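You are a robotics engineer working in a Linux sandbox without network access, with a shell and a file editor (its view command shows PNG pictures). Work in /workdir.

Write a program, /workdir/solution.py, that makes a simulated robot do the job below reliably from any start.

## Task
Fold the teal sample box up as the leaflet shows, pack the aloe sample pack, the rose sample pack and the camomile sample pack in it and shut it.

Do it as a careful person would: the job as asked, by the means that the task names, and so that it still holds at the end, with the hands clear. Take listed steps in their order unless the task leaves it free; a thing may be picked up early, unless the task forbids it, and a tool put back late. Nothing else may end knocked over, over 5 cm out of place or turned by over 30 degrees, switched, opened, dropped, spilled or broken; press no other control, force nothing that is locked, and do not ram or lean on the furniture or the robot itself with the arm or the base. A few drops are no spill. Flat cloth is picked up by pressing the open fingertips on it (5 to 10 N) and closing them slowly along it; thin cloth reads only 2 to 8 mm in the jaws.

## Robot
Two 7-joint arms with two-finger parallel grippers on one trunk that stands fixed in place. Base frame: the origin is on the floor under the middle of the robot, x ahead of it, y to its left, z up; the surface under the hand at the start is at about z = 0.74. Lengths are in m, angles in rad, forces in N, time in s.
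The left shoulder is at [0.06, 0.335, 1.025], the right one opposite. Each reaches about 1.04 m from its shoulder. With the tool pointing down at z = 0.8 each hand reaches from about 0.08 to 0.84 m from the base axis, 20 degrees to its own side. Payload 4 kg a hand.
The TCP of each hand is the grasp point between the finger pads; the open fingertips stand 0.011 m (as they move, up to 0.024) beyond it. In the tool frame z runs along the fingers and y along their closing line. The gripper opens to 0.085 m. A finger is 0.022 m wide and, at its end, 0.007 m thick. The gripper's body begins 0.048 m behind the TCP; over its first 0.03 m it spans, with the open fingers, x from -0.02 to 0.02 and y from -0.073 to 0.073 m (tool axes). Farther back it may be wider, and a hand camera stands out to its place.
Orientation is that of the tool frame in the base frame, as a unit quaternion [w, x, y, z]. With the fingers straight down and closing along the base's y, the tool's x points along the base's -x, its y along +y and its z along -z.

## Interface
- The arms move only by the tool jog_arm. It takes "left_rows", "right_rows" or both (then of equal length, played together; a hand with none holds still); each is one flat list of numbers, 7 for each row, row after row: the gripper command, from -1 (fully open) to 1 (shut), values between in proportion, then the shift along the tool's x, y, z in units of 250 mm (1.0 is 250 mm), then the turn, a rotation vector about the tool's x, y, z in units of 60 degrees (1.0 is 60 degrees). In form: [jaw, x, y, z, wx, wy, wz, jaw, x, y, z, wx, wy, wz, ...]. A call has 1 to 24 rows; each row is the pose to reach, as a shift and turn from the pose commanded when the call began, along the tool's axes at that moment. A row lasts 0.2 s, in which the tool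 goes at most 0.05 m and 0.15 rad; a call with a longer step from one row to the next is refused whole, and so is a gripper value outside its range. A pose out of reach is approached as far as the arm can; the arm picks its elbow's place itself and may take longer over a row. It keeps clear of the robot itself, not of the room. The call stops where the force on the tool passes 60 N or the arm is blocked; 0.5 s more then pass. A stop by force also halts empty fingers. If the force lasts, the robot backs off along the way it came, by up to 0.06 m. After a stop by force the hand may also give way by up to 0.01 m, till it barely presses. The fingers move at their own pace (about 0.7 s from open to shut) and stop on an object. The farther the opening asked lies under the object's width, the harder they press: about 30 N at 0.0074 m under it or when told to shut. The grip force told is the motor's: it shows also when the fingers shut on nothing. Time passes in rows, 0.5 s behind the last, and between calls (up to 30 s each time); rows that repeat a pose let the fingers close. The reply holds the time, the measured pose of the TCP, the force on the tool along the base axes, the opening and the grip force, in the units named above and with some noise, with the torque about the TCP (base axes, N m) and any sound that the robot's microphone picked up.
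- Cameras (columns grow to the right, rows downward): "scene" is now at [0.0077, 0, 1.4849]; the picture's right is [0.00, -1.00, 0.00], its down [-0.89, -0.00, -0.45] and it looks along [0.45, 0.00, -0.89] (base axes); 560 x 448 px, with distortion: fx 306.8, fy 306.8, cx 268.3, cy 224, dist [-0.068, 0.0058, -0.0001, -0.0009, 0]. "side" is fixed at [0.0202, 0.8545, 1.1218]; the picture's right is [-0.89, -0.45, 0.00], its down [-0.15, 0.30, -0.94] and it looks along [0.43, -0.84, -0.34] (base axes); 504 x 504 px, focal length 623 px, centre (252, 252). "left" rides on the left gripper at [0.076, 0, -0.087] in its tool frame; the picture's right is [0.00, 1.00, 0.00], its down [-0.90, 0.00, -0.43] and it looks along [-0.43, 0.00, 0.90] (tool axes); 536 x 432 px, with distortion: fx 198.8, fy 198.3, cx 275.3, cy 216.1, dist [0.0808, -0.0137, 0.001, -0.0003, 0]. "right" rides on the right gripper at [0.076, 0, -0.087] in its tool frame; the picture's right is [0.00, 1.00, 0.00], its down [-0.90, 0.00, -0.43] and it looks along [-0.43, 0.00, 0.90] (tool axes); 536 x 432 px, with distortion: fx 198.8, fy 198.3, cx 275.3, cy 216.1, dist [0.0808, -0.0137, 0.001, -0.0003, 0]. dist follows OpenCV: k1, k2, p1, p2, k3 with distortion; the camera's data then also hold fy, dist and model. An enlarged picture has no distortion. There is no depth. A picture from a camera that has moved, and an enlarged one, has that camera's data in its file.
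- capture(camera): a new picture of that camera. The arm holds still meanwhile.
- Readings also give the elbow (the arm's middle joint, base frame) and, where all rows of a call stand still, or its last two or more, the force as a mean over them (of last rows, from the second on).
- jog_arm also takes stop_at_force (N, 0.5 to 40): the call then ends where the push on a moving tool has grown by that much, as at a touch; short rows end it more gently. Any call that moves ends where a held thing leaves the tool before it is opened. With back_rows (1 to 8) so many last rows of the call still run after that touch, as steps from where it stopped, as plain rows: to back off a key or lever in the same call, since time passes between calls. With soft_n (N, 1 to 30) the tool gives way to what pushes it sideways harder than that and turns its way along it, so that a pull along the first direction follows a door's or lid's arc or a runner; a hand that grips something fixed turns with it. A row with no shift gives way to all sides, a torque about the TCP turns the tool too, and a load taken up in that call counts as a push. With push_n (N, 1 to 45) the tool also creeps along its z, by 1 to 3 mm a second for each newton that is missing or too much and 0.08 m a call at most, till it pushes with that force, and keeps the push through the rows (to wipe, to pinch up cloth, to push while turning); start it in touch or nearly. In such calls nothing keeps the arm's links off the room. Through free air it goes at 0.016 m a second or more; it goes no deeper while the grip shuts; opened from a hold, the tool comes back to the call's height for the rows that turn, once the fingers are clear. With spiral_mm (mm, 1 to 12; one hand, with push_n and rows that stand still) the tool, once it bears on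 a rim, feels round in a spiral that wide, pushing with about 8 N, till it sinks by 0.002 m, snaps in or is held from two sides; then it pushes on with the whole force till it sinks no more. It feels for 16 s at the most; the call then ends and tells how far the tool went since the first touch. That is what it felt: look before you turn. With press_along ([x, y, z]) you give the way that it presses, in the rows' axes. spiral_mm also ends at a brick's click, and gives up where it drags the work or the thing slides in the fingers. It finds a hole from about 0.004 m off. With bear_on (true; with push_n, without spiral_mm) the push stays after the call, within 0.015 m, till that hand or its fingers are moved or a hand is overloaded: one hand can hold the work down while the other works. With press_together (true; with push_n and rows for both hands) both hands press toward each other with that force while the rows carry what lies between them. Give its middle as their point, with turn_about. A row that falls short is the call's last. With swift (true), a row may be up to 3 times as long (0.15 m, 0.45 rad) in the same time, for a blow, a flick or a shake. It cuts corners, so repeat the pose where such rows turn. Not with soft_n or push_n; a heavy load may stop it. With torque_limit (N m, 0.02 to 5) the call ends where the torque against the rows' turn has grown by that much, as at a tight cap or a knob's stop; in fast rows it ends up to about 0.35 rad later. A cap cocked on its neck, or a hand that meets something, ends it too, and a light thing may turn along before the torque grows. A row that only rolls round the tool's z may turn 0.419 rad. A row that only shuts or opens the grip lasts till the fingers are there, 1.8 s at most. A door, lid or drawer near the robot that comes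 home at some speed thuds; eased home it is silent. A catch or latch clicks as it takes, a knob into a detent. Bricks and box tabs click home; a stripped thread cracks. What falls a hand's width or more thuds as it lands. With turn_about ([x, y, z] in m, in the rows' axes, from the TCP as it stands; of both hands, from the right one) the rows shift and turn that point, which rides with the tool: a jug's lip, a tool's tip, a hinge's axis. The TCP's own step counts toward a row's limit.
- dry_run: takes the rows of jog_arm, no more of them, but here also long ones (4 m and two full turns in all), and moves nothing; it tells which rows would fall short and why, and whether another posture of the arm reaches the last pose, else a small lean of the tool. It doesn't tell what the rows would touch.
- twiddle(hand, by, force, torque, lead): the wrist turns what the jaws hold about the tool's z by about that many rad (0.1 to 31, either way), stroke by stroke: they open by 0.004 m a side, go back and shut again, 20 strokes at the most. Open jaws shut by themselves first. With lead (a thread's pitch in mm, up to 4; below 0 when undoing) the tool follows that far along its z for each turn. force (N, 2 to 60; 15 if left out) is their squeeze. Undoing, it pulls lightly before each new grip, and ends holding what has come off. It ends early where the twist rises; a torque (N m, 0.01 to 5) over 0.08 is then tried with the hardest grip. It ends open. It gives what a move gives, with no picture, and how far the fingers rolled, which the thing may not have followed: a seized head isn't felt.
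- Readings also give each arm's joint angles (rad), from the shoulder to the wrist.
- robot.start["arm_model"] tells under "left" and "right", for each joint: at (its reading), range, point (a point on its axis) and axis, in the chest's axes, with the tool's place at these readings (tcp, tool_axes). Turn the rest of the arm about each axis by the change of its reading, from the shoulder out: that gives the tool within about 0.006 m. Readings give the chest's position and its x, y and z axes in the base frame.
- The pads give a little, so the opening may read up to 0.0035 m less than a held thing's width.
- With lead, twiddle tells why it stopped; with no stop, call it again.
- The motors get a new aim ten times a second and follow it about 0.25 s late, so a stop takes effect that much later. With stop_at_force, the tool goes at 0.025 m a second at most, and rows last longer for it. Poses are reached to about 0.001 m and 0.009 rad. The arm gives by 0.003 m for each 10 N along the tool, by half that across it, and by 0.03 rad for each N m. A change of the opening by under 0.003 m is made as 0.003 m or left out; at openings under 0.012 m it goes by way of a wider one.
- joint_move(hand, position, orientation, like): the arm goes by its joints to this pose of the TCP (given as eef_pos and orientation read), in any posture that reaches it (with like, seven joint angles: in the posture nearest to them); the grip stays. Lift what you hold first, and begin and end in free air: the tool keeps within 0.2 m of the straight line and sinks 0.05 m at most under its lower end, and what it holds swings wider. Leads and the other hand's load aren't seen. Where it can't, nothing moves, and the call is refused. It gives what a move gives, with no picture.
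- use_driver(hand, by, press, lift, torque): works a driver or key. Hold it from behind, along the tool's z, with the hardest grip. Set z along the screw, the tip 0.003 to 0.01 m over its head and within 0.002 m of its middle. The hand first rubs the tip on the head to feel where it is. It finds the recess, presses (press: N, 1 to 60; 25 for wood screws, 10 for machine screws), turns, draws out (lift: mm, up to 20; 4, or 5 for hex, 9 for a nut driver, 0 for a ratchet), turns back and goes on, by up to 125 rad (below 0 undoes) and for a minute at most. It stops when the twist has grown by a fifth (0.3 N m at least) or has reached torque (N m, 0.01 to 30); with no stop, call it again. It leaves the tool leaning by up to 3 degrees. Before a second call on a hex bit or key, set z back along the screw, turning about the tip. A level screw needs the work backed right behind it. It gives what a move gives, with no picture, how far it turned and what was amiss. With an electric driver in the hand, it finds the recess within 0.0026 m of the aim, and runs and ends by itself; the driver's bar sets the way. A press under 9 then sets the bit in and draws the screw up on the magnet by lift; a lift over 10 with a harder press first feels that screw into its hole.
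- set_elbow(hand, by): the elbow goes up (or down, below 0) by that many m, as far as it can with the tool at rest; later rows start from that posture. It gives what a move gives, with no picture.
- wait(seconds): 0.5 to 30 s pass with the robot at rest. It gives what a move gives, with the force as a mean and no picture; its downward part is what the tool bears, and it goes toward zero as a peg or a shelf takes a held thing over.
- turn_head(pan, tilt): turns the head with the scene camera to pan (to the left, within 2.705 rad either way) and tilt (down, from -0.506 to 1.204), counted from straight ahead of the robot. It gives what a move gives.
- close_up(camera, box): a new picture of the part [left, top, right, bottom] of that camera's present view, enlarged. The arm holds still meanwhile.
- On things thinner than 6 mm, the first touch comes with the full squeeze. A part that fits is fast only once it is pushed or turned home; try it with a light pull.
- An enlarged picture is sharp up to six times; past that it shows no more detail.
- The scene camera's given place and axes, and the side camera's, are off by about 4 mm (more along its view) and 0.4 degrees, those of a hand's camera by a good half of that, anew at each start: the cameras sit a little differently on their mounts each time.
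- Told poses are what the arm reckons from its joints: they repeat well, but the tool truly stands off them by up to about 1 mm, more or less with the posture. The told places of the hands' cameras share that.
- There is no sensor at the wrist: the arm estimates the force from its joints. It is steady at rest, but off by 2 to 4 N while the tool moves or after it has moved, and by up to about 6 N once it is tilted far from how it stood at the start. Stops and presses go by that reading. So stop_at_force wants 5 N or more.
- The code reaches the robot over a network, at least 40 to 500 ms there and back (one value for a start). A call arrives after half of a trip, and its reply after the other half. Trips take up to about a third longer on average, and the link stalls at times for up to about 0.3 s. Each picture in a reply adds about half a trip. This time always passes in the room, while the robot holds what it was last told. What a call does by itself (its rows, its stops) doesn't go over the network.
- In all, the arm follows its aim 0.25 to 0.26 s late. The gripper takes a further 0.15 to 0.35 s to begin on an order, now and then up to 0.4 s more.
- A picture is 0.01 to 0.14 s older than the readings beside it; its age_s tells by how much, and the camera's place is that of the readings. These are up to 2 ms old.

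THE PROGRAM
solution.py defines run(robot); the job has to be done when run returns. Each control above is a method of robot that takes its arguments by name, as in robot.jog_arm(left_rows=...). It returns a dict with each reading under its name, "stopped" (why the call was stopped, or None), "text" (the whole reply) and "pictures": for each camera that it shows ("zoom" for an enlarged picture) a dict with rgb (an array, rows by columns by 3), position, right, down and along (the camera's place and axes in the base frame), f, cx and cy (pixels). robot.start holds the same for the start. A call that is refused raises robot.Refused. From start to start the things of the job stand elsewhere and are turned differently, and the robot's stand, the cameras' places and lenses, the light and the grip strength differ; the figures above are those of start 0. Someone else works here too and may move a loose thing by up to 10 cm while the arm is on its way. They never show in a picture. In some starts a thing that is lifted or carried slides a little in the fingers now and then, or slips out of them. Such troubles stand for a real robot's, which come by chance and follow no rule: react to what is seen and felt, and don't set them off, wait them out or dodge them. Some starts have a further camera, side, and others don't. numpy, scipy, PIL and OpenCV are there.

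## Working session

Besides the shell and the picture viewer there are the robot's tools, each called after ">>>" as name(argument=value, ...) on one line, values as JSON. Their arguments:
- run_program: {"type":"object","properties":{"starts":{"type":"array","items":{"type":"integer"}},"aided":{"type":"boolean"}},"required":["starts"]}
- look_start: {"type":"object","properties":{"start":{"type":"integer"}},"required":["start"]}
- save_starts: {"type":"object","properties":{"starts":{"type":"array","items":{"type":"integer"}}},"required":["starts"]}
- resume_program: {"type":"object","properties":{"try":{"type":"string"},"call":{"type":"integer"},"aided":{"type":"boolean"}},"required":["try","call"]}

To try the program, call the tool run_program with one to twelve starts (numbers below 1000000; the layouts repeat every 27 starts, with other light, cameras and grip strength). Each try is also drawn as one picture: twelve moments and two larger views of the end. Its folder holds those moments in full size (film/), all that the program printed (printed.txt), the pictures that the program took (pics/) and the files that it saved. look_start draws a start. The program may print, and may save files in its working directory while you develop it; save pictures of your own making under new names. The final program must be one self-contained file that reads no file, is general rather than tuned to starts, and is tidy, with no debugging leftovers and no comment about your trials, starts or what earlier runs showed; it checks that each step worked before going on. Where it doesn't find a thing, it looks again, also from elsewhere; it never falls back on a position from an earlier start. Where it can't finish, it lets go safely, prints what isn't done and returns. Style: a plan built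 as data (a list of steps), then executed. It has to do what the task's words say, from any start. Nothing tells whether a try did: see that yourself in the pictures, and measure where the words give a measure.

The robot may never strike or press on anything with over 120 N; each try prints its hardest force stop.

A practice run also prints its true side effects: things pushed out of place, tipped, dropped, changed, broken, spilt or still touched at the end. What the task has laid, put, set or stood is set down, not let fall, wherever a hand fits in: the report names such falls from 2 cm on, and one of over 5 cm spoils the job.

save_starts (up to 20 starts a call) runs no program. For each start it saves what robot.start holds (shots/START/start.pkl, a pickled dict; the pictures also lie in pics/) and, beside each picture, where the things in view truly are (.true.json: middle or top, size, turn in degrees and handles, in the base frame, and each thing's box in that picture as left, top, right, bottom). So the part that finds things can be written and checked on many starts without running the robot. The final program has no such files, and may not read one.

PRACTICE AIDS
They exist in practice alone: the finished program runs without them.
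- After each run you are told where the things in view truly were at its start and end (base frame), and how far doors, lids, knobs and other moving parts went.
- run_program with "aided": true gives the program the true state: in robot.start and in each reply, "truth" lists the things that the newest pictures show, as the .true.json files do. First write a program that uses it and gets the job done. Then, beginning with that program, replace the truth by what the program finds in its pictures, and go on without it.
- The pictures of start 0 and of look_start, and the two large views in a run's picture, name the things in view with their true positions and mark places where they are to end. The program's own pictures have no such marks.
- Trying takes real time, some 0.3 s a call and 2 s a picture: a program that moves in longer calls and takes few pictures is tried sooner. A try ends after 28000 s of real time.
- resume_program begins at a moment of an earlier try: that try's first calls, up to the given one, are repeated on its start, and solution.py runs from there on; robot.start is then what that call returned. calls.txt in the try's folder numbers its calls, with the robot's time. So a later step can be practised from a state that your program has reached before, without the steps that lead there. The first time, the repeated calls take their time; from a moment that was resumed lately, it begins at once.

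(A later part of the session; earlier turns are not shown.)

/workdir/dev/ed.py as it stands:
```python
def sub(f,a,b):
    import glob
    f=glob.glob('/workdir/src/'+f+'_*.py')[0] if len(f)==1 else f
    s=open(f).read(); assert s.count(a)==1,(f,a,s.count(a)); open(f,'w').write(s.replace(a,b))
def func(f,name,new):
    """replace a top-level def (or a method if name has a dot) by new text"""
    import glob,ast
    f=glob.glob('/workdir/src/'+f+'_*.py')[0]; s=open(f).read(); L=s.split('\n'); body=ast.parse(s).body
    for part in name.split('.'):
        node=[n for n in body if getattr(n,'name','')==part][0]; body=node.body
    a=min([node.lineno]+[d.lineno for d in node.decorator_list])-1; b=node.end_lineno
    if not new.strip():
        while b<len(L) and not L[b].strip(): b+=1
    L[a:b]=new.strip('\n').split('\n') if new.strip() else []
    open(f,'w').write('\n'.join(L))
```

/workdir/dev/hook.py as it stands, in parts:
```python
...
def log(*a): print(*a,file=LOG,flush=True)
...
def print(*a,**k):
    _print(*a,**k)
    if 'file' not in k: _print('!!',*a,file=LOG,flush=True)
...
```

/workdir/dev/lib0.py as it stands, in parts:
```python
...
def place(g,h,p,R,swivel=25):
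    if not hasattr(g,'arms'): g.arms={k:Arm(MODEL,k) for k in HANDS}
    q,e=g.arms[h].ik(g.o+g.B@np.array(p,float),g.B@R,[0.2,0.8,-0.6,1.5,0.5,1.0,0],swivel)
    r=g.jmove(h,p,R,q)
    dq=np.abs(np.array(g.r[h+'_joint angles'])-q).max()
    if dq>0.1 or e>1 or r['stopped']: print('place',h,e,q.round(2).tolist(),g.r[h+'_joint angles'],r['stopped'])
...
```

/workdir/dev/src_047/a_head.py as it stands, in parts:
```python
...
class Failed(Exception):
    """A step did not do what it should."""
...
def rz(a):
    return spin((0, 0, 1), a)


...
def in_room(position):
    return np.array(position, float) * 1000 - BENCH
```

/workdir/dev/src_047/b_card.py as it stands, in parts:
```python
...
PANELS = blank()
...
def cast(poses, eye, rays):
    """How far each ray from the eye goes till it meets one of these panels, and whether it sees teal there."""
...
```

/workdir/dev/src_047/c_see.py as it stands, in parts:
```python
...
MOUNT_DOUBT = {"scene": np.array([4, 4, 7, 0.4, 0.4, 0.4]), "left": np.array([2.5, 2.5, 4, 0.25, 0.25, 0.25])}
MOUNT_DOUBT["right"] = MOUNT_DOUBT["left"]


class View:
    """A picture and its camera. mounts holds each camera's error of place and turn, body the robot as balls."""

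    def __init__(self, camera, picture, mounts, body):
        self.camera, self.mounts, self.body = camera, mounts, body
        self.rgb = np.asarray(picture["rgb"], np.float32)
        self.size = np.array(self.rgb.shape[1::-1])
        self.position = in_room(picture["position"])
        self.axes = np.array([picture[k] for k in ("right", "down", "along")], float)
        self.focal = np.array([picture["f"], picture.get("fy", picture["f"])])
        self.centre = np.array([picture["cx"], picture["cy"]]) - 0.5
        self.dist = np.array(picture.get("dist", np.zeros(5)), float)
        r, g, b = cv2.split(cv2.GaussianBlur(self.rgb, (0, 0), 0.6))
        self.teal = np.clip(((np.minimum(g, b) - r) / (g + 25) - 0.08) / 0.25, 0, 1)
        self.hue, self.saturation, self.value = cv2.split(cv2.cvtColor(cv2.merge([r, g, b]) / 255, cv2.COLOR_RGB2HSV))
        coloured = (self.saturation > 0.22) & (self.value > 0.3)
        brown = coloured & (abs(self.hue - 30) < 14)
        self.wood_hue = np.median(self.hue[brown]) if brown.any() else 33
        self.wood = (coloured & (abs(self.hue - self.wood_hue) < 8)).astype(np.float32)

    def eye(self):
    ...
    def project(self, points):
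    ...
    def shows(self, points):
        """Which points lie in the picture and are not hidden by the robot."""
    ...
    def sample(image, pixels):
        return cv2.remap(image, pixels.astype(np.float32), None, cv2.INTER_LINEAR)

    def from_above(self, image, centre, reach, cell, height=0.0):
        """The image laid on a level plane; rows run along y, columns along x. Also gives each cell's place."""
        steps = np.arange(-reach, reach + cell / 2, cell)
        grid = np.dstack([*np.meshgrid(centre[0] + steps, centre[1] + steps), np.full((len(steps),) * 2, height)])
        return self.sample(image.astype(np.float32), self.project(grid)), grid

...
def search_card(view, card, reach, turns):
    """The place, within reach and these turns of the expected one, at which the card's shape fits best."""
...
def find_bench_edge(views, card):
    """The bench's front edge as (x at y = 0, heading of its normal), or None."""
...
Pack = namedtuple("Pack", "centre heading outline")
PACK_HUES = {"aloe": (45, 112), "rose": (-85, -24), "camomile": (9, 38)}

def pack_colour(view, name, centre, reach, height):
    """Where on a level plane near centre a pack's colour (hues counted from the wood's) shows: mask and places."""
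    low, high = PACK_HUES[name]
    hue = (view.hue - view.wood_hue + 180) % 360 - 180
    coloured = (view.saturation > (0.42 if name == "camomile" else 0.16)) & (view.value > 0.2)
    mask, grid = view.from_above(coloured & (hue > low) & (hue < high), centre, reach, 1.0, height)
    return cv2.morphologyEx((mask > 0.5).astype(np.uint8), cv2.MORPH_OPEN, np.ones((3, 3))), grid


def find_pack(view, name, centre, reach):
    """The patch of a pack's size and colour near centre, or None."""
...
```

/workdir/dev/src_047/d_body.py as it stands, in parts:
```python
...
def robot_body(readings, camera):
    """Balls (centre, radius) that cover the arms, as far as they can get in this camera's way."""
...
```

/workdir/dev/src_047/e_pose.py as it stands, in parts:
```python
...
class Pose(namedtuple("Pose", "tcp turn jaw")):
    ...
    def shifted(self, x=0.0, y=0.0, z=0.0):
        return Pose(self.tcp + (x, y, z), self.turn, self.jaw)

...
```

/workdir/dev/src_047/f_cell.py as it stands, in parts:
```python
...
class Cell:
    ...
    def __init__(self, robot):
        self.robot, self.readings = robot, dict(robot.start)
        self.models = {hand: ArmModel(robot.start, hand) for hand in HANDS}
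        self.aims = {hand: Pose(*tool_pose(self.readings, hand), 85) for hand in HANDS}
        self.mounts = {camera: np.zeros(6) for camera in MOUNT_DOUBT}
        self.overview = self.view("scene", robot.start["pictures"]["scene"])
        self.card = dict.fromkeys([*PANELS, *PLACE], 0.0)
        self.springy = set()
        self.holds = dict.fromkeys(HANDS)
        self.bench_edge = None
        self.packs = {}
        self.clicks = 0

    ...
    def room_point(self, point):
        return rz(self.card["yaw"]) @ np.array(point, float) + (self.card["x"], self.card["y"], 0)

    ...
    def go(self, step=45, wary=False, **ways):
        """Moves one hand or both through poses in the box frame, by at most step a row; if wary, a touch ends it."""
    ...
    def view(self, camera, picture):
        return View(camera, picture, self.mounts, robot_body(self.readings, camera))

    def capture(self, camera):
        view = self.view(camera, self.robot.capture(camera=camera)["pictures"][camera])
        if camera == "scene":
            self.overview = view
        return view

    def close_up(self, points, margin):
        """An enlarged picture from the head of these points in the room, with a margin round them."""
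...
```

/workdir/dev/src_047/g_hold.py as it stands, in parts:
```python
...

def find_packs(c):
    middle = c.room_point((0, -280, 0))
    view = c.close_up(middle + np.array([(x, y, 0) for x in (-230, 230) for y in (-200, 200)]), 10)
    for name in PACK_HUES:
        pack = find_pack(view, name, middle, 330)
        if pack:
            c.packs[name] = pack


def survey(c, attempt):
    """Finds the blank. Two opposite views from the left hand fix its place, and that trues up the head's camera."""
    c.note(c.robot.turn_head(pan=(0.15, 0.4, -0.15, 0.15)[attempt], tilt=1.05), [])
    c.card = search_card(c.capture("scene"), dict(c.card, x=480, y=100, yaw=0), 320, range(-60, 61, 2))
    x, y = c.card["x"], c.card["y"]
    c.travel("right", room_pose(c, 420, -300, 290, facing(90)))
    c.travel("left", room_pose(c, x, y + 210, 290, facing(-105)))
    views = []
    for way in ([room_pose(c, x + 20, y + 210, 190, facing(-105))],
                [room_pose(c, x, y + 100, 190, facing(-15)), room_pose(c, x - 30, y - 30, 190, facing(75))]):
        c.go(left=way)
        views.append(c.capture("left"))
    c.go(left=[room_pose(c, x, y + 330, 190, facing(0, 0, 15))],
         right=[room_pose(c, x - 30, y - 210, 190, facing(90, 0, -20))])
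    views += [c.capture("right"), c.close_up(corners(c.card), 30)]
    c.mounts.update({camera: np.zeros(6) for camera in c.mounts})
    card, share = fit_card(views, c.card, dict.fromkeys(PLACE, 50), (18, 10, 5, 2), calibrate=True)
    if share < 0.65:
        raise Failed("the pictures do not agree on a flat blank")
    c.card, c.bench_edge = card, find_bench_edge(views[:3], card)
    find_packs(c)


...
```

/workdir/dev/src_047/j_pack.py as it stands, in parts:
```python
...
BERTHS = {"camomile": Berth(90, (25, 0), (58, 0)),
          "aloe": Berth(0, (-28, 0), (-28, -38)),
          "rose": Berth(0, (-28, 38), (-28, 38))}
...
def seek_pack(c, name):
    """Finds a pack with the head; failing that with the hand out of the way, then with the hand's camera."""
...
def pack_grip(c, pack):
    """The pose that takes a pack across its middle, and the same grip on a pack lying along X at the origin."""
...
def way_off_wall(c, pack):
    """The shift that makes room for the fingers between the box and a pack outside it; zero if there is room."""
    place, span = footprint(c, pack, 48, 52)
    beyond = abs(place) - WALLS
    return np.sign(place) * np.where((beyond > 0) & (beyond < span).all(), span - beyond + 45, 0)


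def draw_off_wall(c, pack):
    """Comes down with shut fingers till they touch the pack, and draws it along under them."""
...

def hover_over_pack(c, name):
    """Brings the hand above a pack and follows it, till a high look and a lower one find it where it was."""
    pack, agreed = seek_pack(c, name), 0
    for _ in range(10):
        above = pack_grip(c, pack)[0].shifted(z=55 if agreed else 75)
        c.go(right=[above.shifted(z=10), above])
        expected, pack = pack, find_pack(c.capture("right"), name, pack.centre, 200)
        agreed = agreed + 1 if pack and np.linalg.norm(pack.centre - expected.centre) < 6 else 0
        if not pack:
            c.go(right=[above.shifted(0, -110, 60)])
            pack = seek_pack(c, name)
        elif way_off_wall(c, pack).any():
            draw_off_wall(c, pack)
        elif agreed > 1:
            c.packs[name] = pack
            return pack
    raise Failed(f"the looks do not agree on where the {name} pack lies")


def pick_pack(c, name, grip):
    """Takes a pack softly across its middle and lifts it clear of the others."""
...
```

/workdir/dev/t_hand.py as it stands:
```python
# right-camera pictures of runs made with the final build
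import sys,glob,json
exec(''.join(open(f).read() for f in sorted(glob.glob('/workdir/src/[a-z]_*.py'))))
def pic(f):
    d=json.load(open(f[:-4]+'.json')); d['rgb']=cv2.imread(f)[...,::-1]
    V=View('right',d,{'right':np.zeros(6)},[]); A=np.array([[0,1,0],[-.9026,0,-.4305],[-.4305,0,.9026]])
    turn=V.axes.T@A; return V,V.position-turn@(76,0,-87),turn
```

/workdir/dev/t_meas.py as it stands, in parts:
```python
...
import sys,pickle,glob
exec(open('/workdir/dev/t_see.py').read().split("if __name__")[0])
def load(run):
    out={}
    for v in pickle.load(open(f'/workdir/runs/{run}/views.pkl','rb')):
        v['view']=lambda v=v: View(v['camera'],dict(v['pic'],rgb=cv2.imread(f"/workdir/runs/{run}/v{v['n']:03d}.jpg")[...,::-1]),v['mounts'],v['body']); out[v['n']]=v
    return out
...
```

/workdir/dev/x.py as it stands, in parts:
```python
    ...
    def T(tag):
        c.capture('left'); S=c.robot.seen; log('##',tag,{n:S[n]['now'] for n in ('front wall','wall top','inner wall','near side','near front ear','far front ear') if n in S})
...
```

```bash
cd /workdir && cat > dev/t_cast.py <<'E'
import glob,cv2,numpy as np,re,os
np.set_printoptions(suppress=True)
seen={}
for f in sorted(glob.glob('/workdir/runs/*/pics/000_scene.png'))+sorted(glob.glob('/workdir/shots/*/pics/*scene.png')):
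    s=re.search(r'(?:start|shots/)(\d+)',f)[1]
    if s not in seen or 'shots' in f: seen[s]=f
def tint(rgb):
    colours = cv2.blur(rgb.astype(np.float32),(5,5)).reshape(-1, 3) + 1
    colours = colours[colours[:, 1] > 60]
    warmth = np.log(colours[:, 0] / colours[:, 2])
    k=abs(warmth - np.percentile(warmth, 82)) < 0.12
    return np.median(colours[k], axis=0),k.mean()
if __name__=='__main__':
    rows=[]
    for s,f in seen.items():
        for cam in('scene','left','right'):
            c,sh=tint(cv2.imread(f.replace('scene',cam))[...,::-1])
            rows.append((s,cam,np.log(c[0]/c[1]),np.log(c[2]/c[1]),c[1],sh))
    for cam in('scene','left','right'):
        R=[r for r in rows if r[1]==cam]; a=np.array([r[2:] for r in R]); print(cam,len(R),np.percentile(a,[0,2,50,98,100],axis=0).T.round(2).tolist())
    odd=sorted(rows,key=lambda r:-np.hypot(r[2]-.18,r[3]+.32))[:9]+sorted(rows,key=lambda r:r[4])[:3]+sorted(rows,key=lambda r:-r[4])[:4]
    ims=[]
    for r in odd:
        im=cv2.resize(cv2.imread(seen[r[0]].replace('scene',r[1])),(268,216),interpolation=cv2.INTER_AREA); cv2.putText(im,f'{r[0]} {r[1]} {r[2]:.2f} {r[3]:.2f} {r[4]:.0f}',(3,208),0,.5,(0,255,255),1); ims.append(im)
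    cv2.imwrite('/tmp/m.png',np.vstack([np.hstack(ims[i:i+4]) for i in range(0,16,4)]))
E
python3 dev/t_cast.py
```

```text
scene 141 [[0.06, 0.09, 0.18, 0.24, 0.26], [-0.44, -0.41, -0.34, -0.27, -0.26], [92.2, 106.67, 130.52, 163.63, 194.16], [0.22, 0.24, 0.29, 0.35, 0.37]]
left 141 [[0.1, 0.12, 0.18, 0.25, 0.29], [-0.42, -0.39, -0.32, -0.24, -0.22], [93.96, 120.97, 149.16, 188.14, 219.08], [0.31, 0.32, 0.43, 0.55, 0.58]]
right 141 [[-0.01, 0.12, 0.18, 0.26, 0.35], [-0.47, -0.4, -0.32, -0.25, -0.22], [102.52, 107.18, 141.48, 183.06, 243.44], [0.32, 0.45, 0.56, 0.64, 0.65]]
```

View /tmp/m.png

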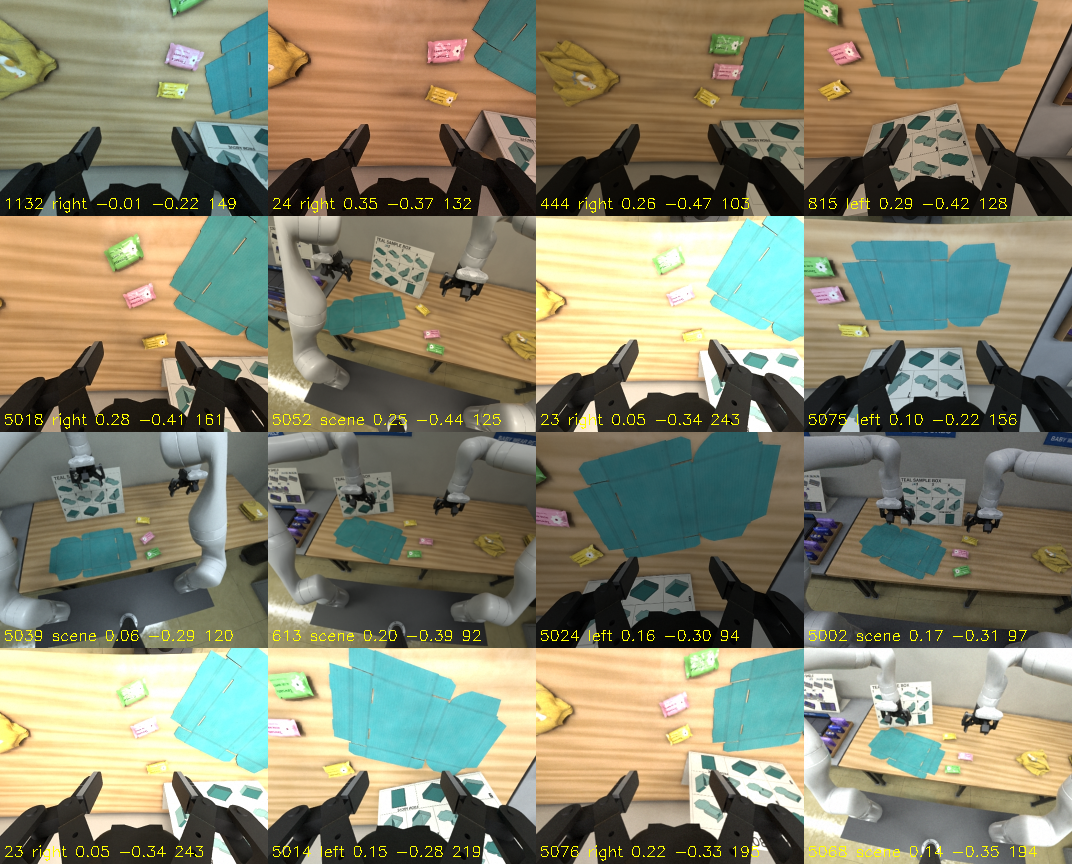

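```bash
cd /workdir && python3 - <<'E'
import sys; sys.path.insert(0,'/workdir/dev')
from ed import *
if 'colour_gains' not in open('src/c_see.py').read():
    sub('c','''MOUNT_DOUBT["right"] = MOUNT_DOUBT["left"]
''','''MOUNT_DOUBT["right"] = MOUNT_DOUBT["left"]
WOOD_TINT, WOOD_HUE = np.array([1.2, 1.0, 0.72]), 35


def colour_gains(picture):
    """The factors that take out a camera's colour cast. The bench's wood is the warmest large thing in view."""
    colours = cv2.blur(np.asarray(picture["rgb"], np.float32), (5, 5)).reshape(-1, 3) + 1
    colours = colours[colours[:, 1] > np.percentile(colours[:, 1], 25)]
    warmth = np.log(colours[:, 0] / colours[:, 2])
    wood = colours[(abs(warmth - np.percentile(warmth, 85)) < 0.15) & (colours.max(1) < 248)]
    return np.clip(WOOD_TINT / np.median(wood / wood[:, 1:2], axis=0), 0.75, 1.33) if len(wood) > 500 else np.ones(3)
''')
    sub('c','''        coloured = (self.saturation > 0.22) & (self.value > 0.3)
        brown = coloured & (abs(self.hue - 30) < 14)
        self.wood_hue = np.median(self.hue[brown]) if brown.any() else 33
        self.wood = (coloured & (abs(self.hue - self.wood_hue) < 8)).astype(np.float32)
''','''        brown = (self.hue > WOOD_HUE - 8) & (self.hue < WOOD_HUE + np.where(self.value > 0.9, 28, 8))
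        self.wood = (brown & (self.saturation > 0.22) & (self.value > 0.3)).astype(np.float32)
''')
    sub('c','{"aloe": (45, 112), "rose": (-85, -24), "camomile": (9, 38)}','{"aloe": (80, 147), "rose": (-65, 11), "camomile": (44, 73)}')
    sub('c','''a pack's colour (hues counted from the wood's) shows: mask and places."""''','''a pack's colour shows: a mask, and each of its cells' place."""''')
    sub('c','(view.hue - view.wood_hue + 180)','(view.hue + 180)')
    sub('f','''        self.overview = self.view("scene", robot''','''        self.gains = {camera: colour_gains(robot.start["pictures"][camera]) for camera in MOUNT_DOUBT}
        self.overview = self.view("scene", robot''')
    sub('f','''        return View(camera, picture, self.mounts,''','''        balanced = dict(picture, rgb=picture["rgb"] * self.gains[camera])
        return View(camera, balanced, self.mounts,''')
    func('j','hover_over_pack','''
def hover_over_pack(c, name):
    """Brings the hand above a pack and follows it, till a high look and a lower one find it where it was."""
    pack, agreed = seek_pack(c, name), 0
    for _ in range(10):
        above = pack_grip(c, pack)[0].shifted(z=55 if agreed else 75)
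        c.go(right=[above.shifted(z=10), above])
        expected, pack = pack, find_pack(c.capture("right"), name, pack.centre, 200)
        if not pack:
            c.go(right=[above.shifted(0, -110, 60)])
            pack = seek_pack(c, name)
            c.go(right=[above.shifted(z=40), above])
        agreed = agreed + 1 if np.linalg.norm(pack.centre - expected.centre) < 6 else 0
        if way_off_wall(c, pack).any():
            draw_off_wall(c, pack)
        elif agreed > 1:
            c.packs[name] = pack
            return pack
    raise Failed(f"the looks do not agree on where the {name} pack lies")
''')
E
grep -n wood_hue src/*.py
cat > dev/t_col.py <<'E'
# replays logged views of run 047 under synthetic casts/exposures
import sys; sys.path.insert(0,'/workdir/dev')
from t_meas import *
from multiprocessing import Pool
cv2.setNumThreads(1)
CASES={'as is':(None,1,1),'green':(None,.83,1.1),'red':(None,1.18,.93),'blue':(None,.95,1.2),'yellow':(None,1.05,.83),'dark':(85,1,1),'b200':(200,1,1),'b225':(225,1,1),'b250':(250,1,1),'b200red':(200,1.12,.95)}
def one(run):
    L=load(run); out={}; ref={}
    raw={cam:cv2.imread(f'/workdir/runs/{run}/pics/000_{cam}.png')[...,::-1] for cam in MOUNT_DOUBT}
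    import t_cast
    g0={cam:colour_gains({'rgb':raw[cam]}) for cam in raw}; lev={cam:t_cast.tint(raw[cam])[0][1] for cam in raw}
    st=[json.loads(l.split(' ',2)[2]) for l in open(f'/workdir/runs/{run}/states.txt')]; calls=[int(l.split()[1]) for l in open(f'/workdir/runs/{run}/states.txt')]
    hand=[v for n,v in L.items() if n<=calls[1] and v['camera']!='scene'][-3:]
    for case,(e,r,b) in CASES.items():
        k={cam:(np.ones(3) if case=='as is' else g0[cam]*(r,1,b)*(e/lev[cam] if e else 1)) for cam in raw}
        G={cam:colour_gains({'rgb':np.clip(raw[cam]*k[cam],0,255)}) for cam in raw}
        def V(v,m=None):
            cam=v['camera']; im=cv2.imread(f"/workdir/runs/{run}/v{v['n']:03d}.jpg")[...,::-1]
            return View(cam,dict(v['pic'],rgb=np.clip(im*k[cam],0,255)*G[cam]),m or v['mounts'],v['body'])
        res={'gain':[100*abs(np.log(G[c]*k[c]/k[c][1]/g0[c])).max() for c in raw]}
        m={c:np.array(x) for c,x in st[1]['mounts'].items()}
        ed=find_bench_edge([V(v,m) for v in hand],st[1]['card']); res['edge']=[abs((ed[0]-195+25)%50-25) if ed and abs(ed[0]-st[1]['bench_edge'][0])<20 else 99]
        for i,name in enumerate(BERTHS):
            if len(calls)<=18+i: break
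            vs=[v for n,v in L.items() if n>calls[18+i]]
            end=[v for n,v in L.items() if len(calls)>19+i and n<=calls[19+i]][-1:]
            p0=np.array(st[min(19+i,len(st)-1)]['packs'][name][0]); p1=np.array(st[18+i]['packs'][name][0])
            for tag,v,p in [('head',vs[1],p1)]+[('hand',v,p1) for v in [v for v in vs if v['camera']=='right'][:2]]+[('box',v,p0) for v in end]:
                q=find_pack(V(v),name,p,200)
                if case=='as is': ref[v['n']]=q.centre if q and tag=='hand' else p
                res.setdefault(tag+name[0],[]).append(np.linalg.norm(q.centre-ref[v['n']]) if q else 99)
        out[case]=res
    return out
if __name__=='__main__':
    import json
    R=Pool(6).map(one,[d.split('/')[-1] for d in sorted(glob.glob('/workdir/runs/047_*'))])
    for case in CASES:
        o=''
        for key in R[0][case]:
            a=np.concatenate([r[case].get(key,[]) for r in R]); o+=f" {key} {a[a<99].max() if (a<99).any() else 0:.0f}"+(f"!{(a==99).sum()}" if (a==99).any() else '')
        print(f'{case:8}',o)
E
time python3 dev/t_col.py
```

```text
multiprocessing.pool.RemoteTraceback: 
"""
Traceback (most recent call last):
  File "/workdir/dev/t_col.py", line 23, in one
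    for i,name in enumerate(BERTHS):
                            ^^^^^^
NameError: name 'BERTHS' is not defined
"""

The above exception was the direct cause of the following exception:

Traceback (most recent call last):
  File "/workdir/dev/t_col.py", line 36, in <module>
    R=Pool(6).map(one,[d.split('/')[-1] for d in sorted(glob.glob('/workdir/runs/047_*'))])
NameError: name 'BERTHS' is not defined

real	0m4.565s
user	0m7.375s
sys	0m0.637s
```

```bash
cd /workdir && sed -i "s/enumerate(BERTHS)/enumerate(('camomile','aloe','rose'))/" dev/t_col.py && time python3 dev/t_col.py 2>&1 | tail -12
```

```text
The above exception was the direct cause of the following exception:

Traceback (most recent call last):
  File "/workdir/dev/t_col.py", line 36, in <module>
    R=Pool(6).map(one,[d.split('/')[-1] for d in sorted(glob.glob('/workdir/runs/047_*'))])
KeyError: 'camomile'
real	0m39.848s
user	1m15.794s
sys	0m1.068s
```

```bash
cd /workdir && python3 - <<'E'
import json,glob
for d in sorted(glob.glob('runs/047_*')+glob.glob('runs/039_*')):
    st=[json.loads(l.split(' ',2)[2]) for l in open(d+'/states.txt')]
    print(d[9:],[''.join(k[0] for k in st[i]['packs']) for i in(1,10)],end='; ')
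s=open('dev/t_col.py').read()
s=s.replace("p1=np.array(st[18+i]['packs'][name][0])","p1=np.array(re.search(r'pack '+name+r' scene \\(array\\(\\[(.*?)\\]',open(f'/workdir/runs/{run}/log.txt').read().split(f'== {18+i} ')[1])[1].split(','),float)").replace("import sys;","import sys,re;")
open('dev/t_col.py','w').write(s)
E
echo; python3 dev/t_col.py 2>&1 | tail -12
```

```text
start271 ['ac', 'acr']; start299 ['arc', 'arc']; start329 ['arc', 'arc']; start358 ['arc', 'arc']; start387 ['ar', 'arc']; start416 ['arc', 'arc']; start444 ['ar', 'arc']; start472 ['arc', 'arc']; start1013 ['arc', 'arc']; start1046 ['ar', 'arc']; start1075 ['ar', 'ar']; start1104 ['ar', 'arc']; start1132 ['r', 'rac']; start815 ['arc', 'arc']; start837 ['ar', 'arc']; start867 ['rc', 'rca']; start895 ['ar', 'arc']; start924 ['arc', 'arc']; start953 ['rc', 'rca']; start982 ['ar', 'arc']; 
as is     gain 0 edge 1 headc 1 handc 0 boxc 1 heada 1 handa 0 boxa 1 headr 1 handr 0 boxr 1
green     gain 0 edge 1 headc 1 handc 0 boxc 0 heada 1 handa 0 boxa 1 headr 1 handr 0 boxr 1
red       gain 2 edge 1!1 headc 1 handc 1 boxc 1 heada 0 handa 0 boxa 1 headr 1 handr 3 boxr 2
blue      gain 0 edge 1 headc 1 handc 0 boxc 0 heada 1 handa 0 boxa 1 headr 1 handr 0 boxr 1
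yellow    gain 0 edge 1 headc 1 handc 1 boxc 1 heada 0 handa 0 boxa 1 headr 1 handr 0 boxr 1
dark      gain 0 edge 2 headc 1 handc 1 boxc 1 heada 0 handa 0 boxa 1 headr 1 handr 0 boxr 1
b200      gain 9 edge 2!3 headc 2 handc 1 boxc 1 heada 0 handa 1 boxa 1 headr 6!4 handr 3!1 boxr 5!7
b225      gain 13 edge 0!11 headc 2 handc 2 boxc 1 heada 2!1 handa 1 boxa 2!1 headr 6!2 handr 9!5 boxr 6!5
b250      gain 13 edge 2!10 headc 3!1 handc 3!2 boxc 2 heada 0!11 handa 1 boxa 2!10 headr 7!9 handr 5!14 boxr 0!11
b200red   gain 13 edge 0!11 headc 2 handc 15!1 boxc 1 heada 1 handa 1!1 boxa 1 headr 6!5 handr 9!3 boxr 0!11
```

```bash
cd /workdir && python3 - <<'E'
import sys; sys.path.insert(0,'/workdir/dev')
from ed import *
func('c','colour_gains','''
def colour_gains(picture):
    """The factors that take out a camera's colour cast, judged by the bench's wood unless that is burnt out.

    The wood is the warmest large thing in view.
    """
    colours = cv2.blur(np.asarray(picture["rgb"], np.float32), (5, 5)).reshape(-1, 3) + 1
    colours = colours[colours[:, 1] > np.percentile(colours[:, 1], 25)]
    warmth = np.log(colours[:, 0] / colours[:, 2])
    wood = np.median(colours[abs(warmth - np.percentile(warmth, 85)) < 0.15], axis=0)
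    return np.clip(WOOD_TINT * wood[1] / wood, 0.75, 1.33) if (colours[:, 0] > 250).mean() < 0.12 else np.ones(3)
''')
func('g','find_packs','''
def find_packs(c, *other_views):
    middle = c.room_point((0, -280, 0))
    overview = c.close_up(middle + np.array([(x, y, 0) for x in (-230, 230) for y in (-200, 200)]), 10)
    for view in (*other_views, overview):
        found = {name: find_pack(view, name, middle, 330) for name in PACK_HUES}
        c.packs.update({name: pack for name, pack in found.items() if pack})
''')
sub('g','''find_bench_edge(views[:3], card)
    find_packs(c)''','''find_bench_edge(views[:3], card)
    find_packs(c, c.overview, *views[1:3])''')
E
cat > /tmp/t8.py <<'E'
import sys; sys.path.insert(0,'/workdir/dev')
from t_hand import *
import pickle
for s,cam in ((23,'right'),(5076,'right'),(5068,'scene'),(5014,'left'),(5002,'scene'),(5001,'right')):
    p=pickle.load(open(f'/workdir/shots/{s}/start.pkl','rb'))['pictures'][cam]; g=colour_gains(p)
    V=View(cam,dict(p,rgb=p['rgb']*g),{cam:np.zeros(6)},[]); print(s,cam,g.round(2),'wood share',V.wood.mean().round(2))
    T=json.load(open(f'/workdir/shots/{s}/pics/000_{cam}.true.json')); T=T if isinstance(T,list) else T['things']
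    for t in T:
        n=t['name'].split()[0]
        if n in PACK_HUES:
            c=in_room(t['centre']); grid=np.array([[(x,y,4) for x in range(-40,41,2)] for y in range(-20,21,2)])@rz(t['yaw']).T+c
            px=V.project(grid).round(); h,sa,v=(V.sample(i,px) for i in((V.hue+180)%360-180,V.saturation,V.value)); q=find_pack(V,n,c,200)
            print('   ',n,'h',np.percentile(h,[15,50,85]).round(),'s',np.percentile(sa,[15,50,85]).round(2),'v',np.median(v).round(2),q and (q.centre-c[:2]).round())
E
python3 /tmp/t8.py; python3 dev/t_col.py 2>&1 | tail -12
```

```text
23 right [1. 1. 1.] wood share 0.33
    aloe h [61. 78. 97.] s [0.   0.09 0.32] v 1.0 [-0. -0.]
    rose h [-60. -35.  29.] s [0.   0.01 0.1 ] v 1.0 None
    camomile h [59. 60. 60.] s [0.15 0.38 0.5 ] v 1.0 [-3. -6.]
5076 right [1. 1. 1.] wood share 0.47
    aloe h [ 84.  96. 101.] s [0.08 0.25 0.45] v 0.99 [-3. -0.]
    rose h [-54. -30.  -9.] s [0.   0.06 0.24] v 1.0 [-0.  1.]
    camomile h [50. 58. 60.] s [0.2  0.48 0.57] v 0.99 [-3.  1.]
5068 scene [1. 1. 1.] wood share 0.2
    aloe h [ 96. 104. 109.] s [0.16 0.34 0.42] v 0.98 [1. 7.]
    rose h [-53. -35. -10.] s [0.01 0.1  0.2 ] v 0.99 None
    camomile h [51. 59. 60.] s [0.35 0.51 0.59] v 0.99 [7. 8.]
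5014 left [1. 1. 1.] wood share 0.33
    aloe h [104. 108. 114.] s [0.07 0.31 0.41] v 1.0 [-1.  2.]
    rose h [-60. -44.   0.] s [0.   0.01 0.14] v 1.0 None
    camomile h [57. 60. 60.] s [0.23 0.5  0.56] v 1.0 [-2.  2.]
5002 scene [1.02 1.   0.97] wood share 0.22
    aloe h [101. 111. 114.] s [0.28 0.41 0.45] v 0.55 [1. 6.]
    rose h [-23. -20. -14.] s [0.21 0.29 0.33] v 0.66 [2. 6.]
    camomile h [47. 48. 49.] s [0.49 0.61 0.67] v 0.53 [2. 5.]
5001 right [1.03 1.   0.99] wood share 0.6
    aloe h [101. 107. 108.] s [0.26 0.41 0.45] v 0.83 [ 4. -2.]
    rose h [-18. -17. -12.] s [0.19 0.25 0.3 ] v 0.98 [ 2. -3.]
    camomile h [48. 50. 51.] s [0.45 0.57 0.64] v 0.96 [ 1. -4.]
as is     gain 0 edge 1 headc 1 handc 0 boxc 1 heada 0 handa 0 boxa 1 headr 1 handr 0 boxr 1
green     gain 0 edge 1 headc 1 handc 0 boxc 1 heada 0 handa 0 boxa 1 headr 1 handr 0 boxr 1
red       gain 17 edge 1!2 headc 1 handc 1!4 boxc 1 heada 0 handa 1 boxa 1 headr 1 handr 1 boxr 2
blue      gain 0 edge 1 headc 1 handc 0 boxc 1 heada 0 handa 0 boxa 1 headr 1 handr 0 boxr 1
yellow    gain 0 edge 1 headc 1 handc 0 boxc 1 heada 0 handa 0 boxa 1 headr 1 handr 0 boxr 1
dark      gain 0 edge 2 headc 1 handc 0 boxc 1 heada 0 handa 0 boxa 1 headr 1 handr 0 boxr 1
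b200      gain 0 edge 2!1 headc 2 handc 1 boxc 1 heada 0 handa 0 boxa 1 headr 6!5 handr 3!1 boxr 0!11
b225      gain 0 edge 2!9 headc 3!1 handc 2 boxc 2!1 heada 1 handa 0 boxa 1 headr 7!10 handr 13!3 boxr 0!11
b250      gain 0 edge 1!10 headc 4!4 handc 10 boxc 1!3 heada 1 handa 1 boxa 3 headr 0!11 handr 3!17 boxr 0!11
b200red   gain 11 edge 2!7 headc 2 handc 9!3 boxc 1 heada 1 handa 1 boxa 1 headr 6!6 handr 4!1 boxr 0!11
```

```bash
cd /workdir; cat > /tmp/t9.py <<'E'
import sys,json; sys.path.insert(0,'/workdir/dev')
from t_meas import *
import t_cast
rows=[]
for run in('047_start815','047_start924'):
    L=load(run); raw={cam:cv2.imread(f'/workdir/runs/{run}/pics/000_{cam}.png')[...,::-1] for cam in MOUNT_DOUBT}
    st=json.loads(open(f'/workdir/runs/{run}/states.txt').readlines()[1].split(' ',2)[2]); m={c:np.array(x) for c,x in st['mounts'].items()}
    Vs=[];ims=[]
    for v in [v for n,v in L.items() if n<16 and v['camera']!='scene'][:3]:
        cam=v['camera']; k=colour_gains({'rgb':raw[cam]})*225/t_cast.tint(raw[cam])[0][1]
        V=View(cam,dict(v['pic'],rgb=np.clip(cv2.imread(f"/workdir/runs/{run}/v{v['n']:03d}.jpg")[...,::-1]*k,0,255)),m,v['body']); Vs.append(V)
        ims+=[V.from_above(V.rgb[...,::-1],(330,150),330,4)[0],V.from_above(np.dstack([V.wood*255]*3),(330,150),330,4)[0]]
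    print(st['bench_edge'],find_bench_edge(Vs,st['card'])); rows.append(np.hstack(ims))
cv2.imwrite('/tmp/m.png',np.vstack(rows))
E
python3 /tmp/t9.py 2>&1 | tail -3
```

```text
[ WARN:0@1.481] global loadsave.cpp:1063 imwrite_ Unsupported depth image for selected encoder is fallbacked to CV_8U.
[194.19521510422823, 0.0] (np.float64(193.2025716661515), np.float64(-0.5))
[344.58032676991525, 0.5] (np.float64(344.567206206925), np.float64(0.0))
```

View /tmp/m.png

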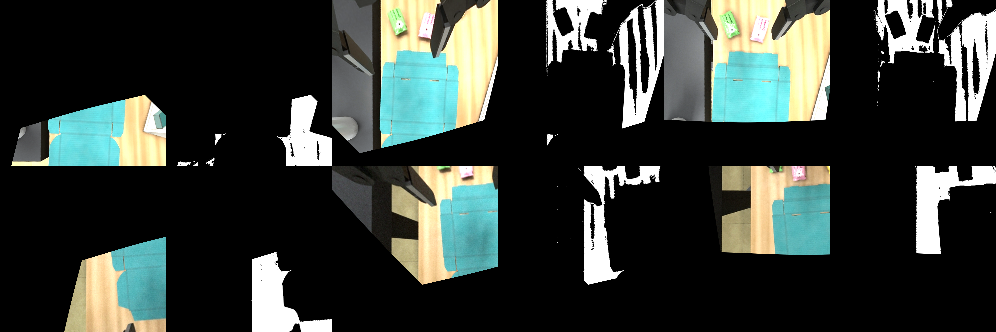

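```bash
cd /workdir && python3 - <<'E'
import sys; sys.path.insert(0,'/workdir/dev')
from ed import *
func('c','colour_gains','''
def colour_gains(picture):
    """The factors that take out a camera's colour cast, judged by the bench: the warmest large thing in view."""
    colours = cv2.blur(np.asarray(picture["rgb"], np.float32), (5, 5)).reshape(-1, 3) + 1
    colours = colours[colours[:, 1] > np.percentile(colours[:, 1], 25)]
    warmth = np.log(colours[:, 0] / colours[:, 2])
    wood = np.median(colours[abs(warmth - np.percentile(warmth, 85)) < 0.15], axis=0)
    red_burnt_out = (colours[:, 0] > 250).mean() > 0.12
    return np.clip(WOOD_TINT * wood[1] / wood, 0.75, (1 if red_burnt_out else 1.33, 1, 1.33))
''')
sub('c','''        brown = (self.hue > WOOD_HUE - 8) & (self.hue < WOOD_HUE + np.where(self.value > 0.9, 28, 8))
        self.wood = (brown & (self.saturation > 0.22) & (self.value > 0.3)).astype(np.float32)
''','''        brown = (abs(self.hue - WOOD_HUE) < 8) & (self.saturation > 0.22) & (self.value > 0.3)
        burnt_out = r > 0.96 * r.max()
        self.wood, self.glare = (brown | burnt_out).astype(np.float32), burnt_out & (b > 0.97 * g)
''')
sub('c','''    return cv2.morphologyEx((mask > 0.5).astype(np.uint8), cv2.MORPH_OPEN, np.ones((3, 3))), grid
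''','''    glare, _ = view.from_above(view.glare, centre, reach, 1.0, height)
    mask += glare * cv2.dilate(mask, np.ones((31, 31)))
    return cv2.morphologyEx((mask > 0.5).astype(np.uint8), cv2.MORPH_OPEN, np.ones((3, 3))), grid
''')
E
python3 /tmp/t8.py | grep -v "aloe\|camo" | cut -c1-90; python3 dev/t_col.py 2>&1 | tail -12
```

```text
23 right [1.   1.   1.01] wood share 0.56
    rose h [-120.  -93.  -33.] s [0.01 0.01 0.1 ] v 1.0 [ 1. -3.]
5076 right [0.97 1.   1.  ] wood share 0.52
    rose h [-173.  -75.  -17.] s [0.03 0.05 0.21] v 0.98 [-3. -0.]
5068 scene [1.   1.   1.02] wood share 0.29
    rose h [-95. -53. -21.] s [0.02 0.1  0.2 ] v 0.99 [2. 8.]
5014 left [1.   1.   0.95] wood share 0.41
    rose h [-19.  37.  60.] s [0.05 0.05 0.14] v 1.0 [3. 3.]
5002 scene [1.02 1.   0.97] wood share 0.22
    rose h [-23. -20. -14.] s [0.21 0.29 0.33] v 0.66 [2. 6.]
5001 right [1.03 1.   0.99] wood share 0.6
    rose h [-18. -17. -12.] s [0.19 0.25 0.3 ] v 0.98 [ 2. -3.]
as is     gain 0 edge 1 headc 1 handc 0 boxc 1 heada 0 handa 0 boxa 1 headr 1 handr 0 boxr 1
green     gain 0 edge 1 headc 1 handc 0 boxc 1 heada 0 handa 0 boxa 1 headr 1 handr 0 boxr 1
red       gain 0 edge 1 headc 1 handc 1 boxc 1 heada 0 handa 0 boxa 1 headr 1 handr 0 boxr 1
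blue      gain 0 edge 1 headc 1 handc 0 boxc 1 heada 0 handa 0 boxa 1 headr 1 handr 0 boxr 1
yellow    gain 0 edge 1 headc 1 handc 0 boxc 1 heada 0 handa 0 boxa 1 headr 1 handr 0 boxr 1
dark      gain 0 edge 2 headc 1 handc 0 boxc 1 heada 0 handa 0 boxa 1 headr 1 handr 0 boxr 1
b200      gain 1 edge 1 headc 2 handc 1 boxc 1 heada 0 handa 0 boxa 1 headr 1 handr 0 boxr 1
b225      gain 5 edge 2!1 headc 3 handc 1 boxc 1 heada 1 handa 0 boxa 1 headr 1 handr 1 boxr 1
b250      gain 6 edge 2!6 headc 2!2 handc 5 boxc 1 heada 2 handa 1 boxa 1 headr 1 handr 1 boxr 1
b200red   gain 8 edge 4!2 headc 2 handc 1 boxc 1 heada 1 handa 1 boxa 1 headr 1 handr 0 boxr 1
```

```bash
cd /workdir && python3 - <<'E'
import sys; sys.path.insert(0,'/workdir/dev')
from ed import *
func('c','pack_colour','''
def pack_colour(view, name, centre, reach, height):
    """Where a pack's colour, or glare next to it, shows on a level plane near centre: a mask and its cells' places."""
    low, high = PACK_HUES[name]
    hue = (view.hue + 180) % 360 - 180
    coloured = (view.saturation > (0.42 if name == "camomile" else 0.16)) & (view.value > 0.2)
    mask, grid = view.from_above(coloured & (hue > low) & (hue < high), centre, reach, 1.0, height)
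    glare, _ = view.from_above(view.glare, centre, reach, 1.0, height)
    mask += glare * (cv2.blur(mask, (35, 35)) > 0.03)
    return cv2.morphologyEx((mask > 0.5).astype(np.uint8), cv2.MORPH_OPEN, np.ones((3, 3))), grid
''')
E
cat > dev/t_shots.py <<'E'
import sys,pickle,collections; sys.path.insert(0,'/workdir/dev')
from t_hand import *
from multiprocessing import Pool
cv2.setNumThreads(1)
def one(d):
    S=pickle.load(open(d+'/start.pkl','rb')); out=[]; s=d.split('/')[-1]; A={}
    for cam in('scene','left','right','side'):
        try: T=json.load(open(f'{d}/pics/000_{cam}.true.json'))
        except FileNotFoundError: continue
        A.update({t['name']:t for t in (T if isinstance(T,list) else T['things'])})
    for cam in MOUNT_DOUBT:
        p=S['pictures'][cam]; V=View(cam,dict(p,rgb=p['rgb']*colour_gains(p)),{cam:np.zeros(6)},robot_body(S,cam))
        for n in PACK_HUES:
            t=A.get(n+' sample pack')
            if not t: continue
            c=in_room(t['centre']); q=find_pack(V,n,(450,-150),420)
            vis=V.shows(np.array([(x,y,0) for x in(-50,0,50) for y in(-26,26)])@rz(t['yaw']).T+c).all()
            e=np.linalg.norm(q.centre-c[:2]) if q else None
            if q and e>40: out.append(('FALSE',s,cam,n,q.centre.round().tolist(),bool(vis)))
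            elif vis: out.append(('ok' if q else 'MISS',s,cam,n))
        if cam=='scene':
            card=search_card(V,dict(dict.fromkeys(PANELS,0.),x=480,y=100,yaw=0),320,range(-60,61,2)); t=A['teal sample box']
            e=np.hypot(*(in_room(t['centre'])[:2]-(card['x'],card['y'])))
            if e>18 or abs(card['yaw']-t['yaw'])>3.5: out.append(('BLANK',s,round(e),card['yaw']-t['yaw']))
    return out
R=sum(Pool(6).map(one,sorted(glob.glob('/workdir/shots/*'))),[])
print(collections.Counter(r[0] for r in R)); print([r for r in R if r[0]!='ok'][:14])
E
python3 dev/t_shots.py 2>&1 | tail -3;  python3 dev/t_col.py 2>&1 | tail -4
```

```text
Counter({'ok': 715, 'MISS': 4})
[('MISS', '23', 'right', 'rose'), ('MISS', '5042', 'scene', 'camomile'), ('MISS', '5067', 'left', 'rose'), ('MISS', '5069', 'scene', 'camomile')]
b200      gain 1 edge 1 headc 2 handc 1 boxc 1 heada 0 handa 0 boxa 1 headr 1 handr 0 boxr 1
b225      gain 5 edge 2!1 headc 3 handc 1 boxc 1 heada 1 handa 0 boxa 1 headr 1 handr 1 boxr 2
b250      gain 6 edge 2!6 headc 2!2 handc 5 boxc 1 heada 2 handa 1 boxa 1 headr 1 handr 3 boxr 7
b200red   gain 8 edge 4!2 headc 2 handc 1 boxc 1 heada 1 handa 1 boxa 1 headr 1 handr 0 boxr 1
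```

```bash
cd /workdir; sed -i "s/^for s,cam in .*/for s,cam in ((5042,'scene'),(5069,'scene'),(5067,'left')):/" /tmp/t8.py; python3 /tmp/t8.py | cut -c1-100; cat > /tmp/t10.py <<'E'
import sys,pickle; sys.path.insert(0,'/workdir/dev')
from t_hand import *
ims=[]
for s,cam,n in ((5042,'scene','camomile'),(5069,'scene','camomile'),(5067,'left','rose'),(23,'right','rose')):
    p=pickle.load(open(f'/workdir/shots/{s}/start.pkl','rb'))['pictures'][cam]; V=View(cam,dict(p,rgb=p['rgb']*colour_gains(p)),{cam:np.zeros(6)},[])
    A={}
    for f in glob.glob(f'/workdir/shots/{s}/pics/*.true.json'):
        T=json.load(open(f)); A.update({t['name']:t for t in (T if isinstance(T,list) else T['things'])})
    c=in_room(A[n+' sample pack']['centre'])
    ims.append(np.vstack([V.from_above(V.rgb[...,::-1],c,90,1.,16)[0],np.dstack([pack_colour(V,n,c,90,16.)[0]*255]*3)]))
cv2.imwrite('/tmp/m.png',np.clip(np.hstack(ims),0,255).astype(np.uint8))
E
python3 /tmp/t10.py
```

```text
5042 scene [1.11 1.   1.  ] wood share 0.37
    aloe h [67. 96. 99.] s [0.26 0.41 0.45] v 0.8 [-5. -0.]
    rose h [-17. -14.  -5.] s [0.18 0.27 0.34] v 1.09 [-5. -1.]
    camomile h [40. 43. 44.] s [0.45 0.6  0.65] v 1.07 None
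5069 scene [1.07 1.   1.05] wood share 0.39
    aloe h [ 53.  96. 103.] s [0.28 0.41 0.46] v 0.56 [-11.  -3.]
    rose h [-15. -12.   9.] s [0.26 0.35 0.4 ] v 0.83 [-12.  -3.]
    camomile h [35. 41. 43.] s [0.45 0.58 0.68] v 0.77 None
5067 left [0.98 1.   0.99] wood share 0.45
    aloe h [ 0.  0. 97.] s [0.   0.   0.02] v 0.0 None
    rose h [-68.  43. 156.] s [0.01 0.02 0.11] v 0.99 None
    camomile h [61. 63. 66.] s [0.18 0.45 0.51] v 1.0 [-2. 11.]
```

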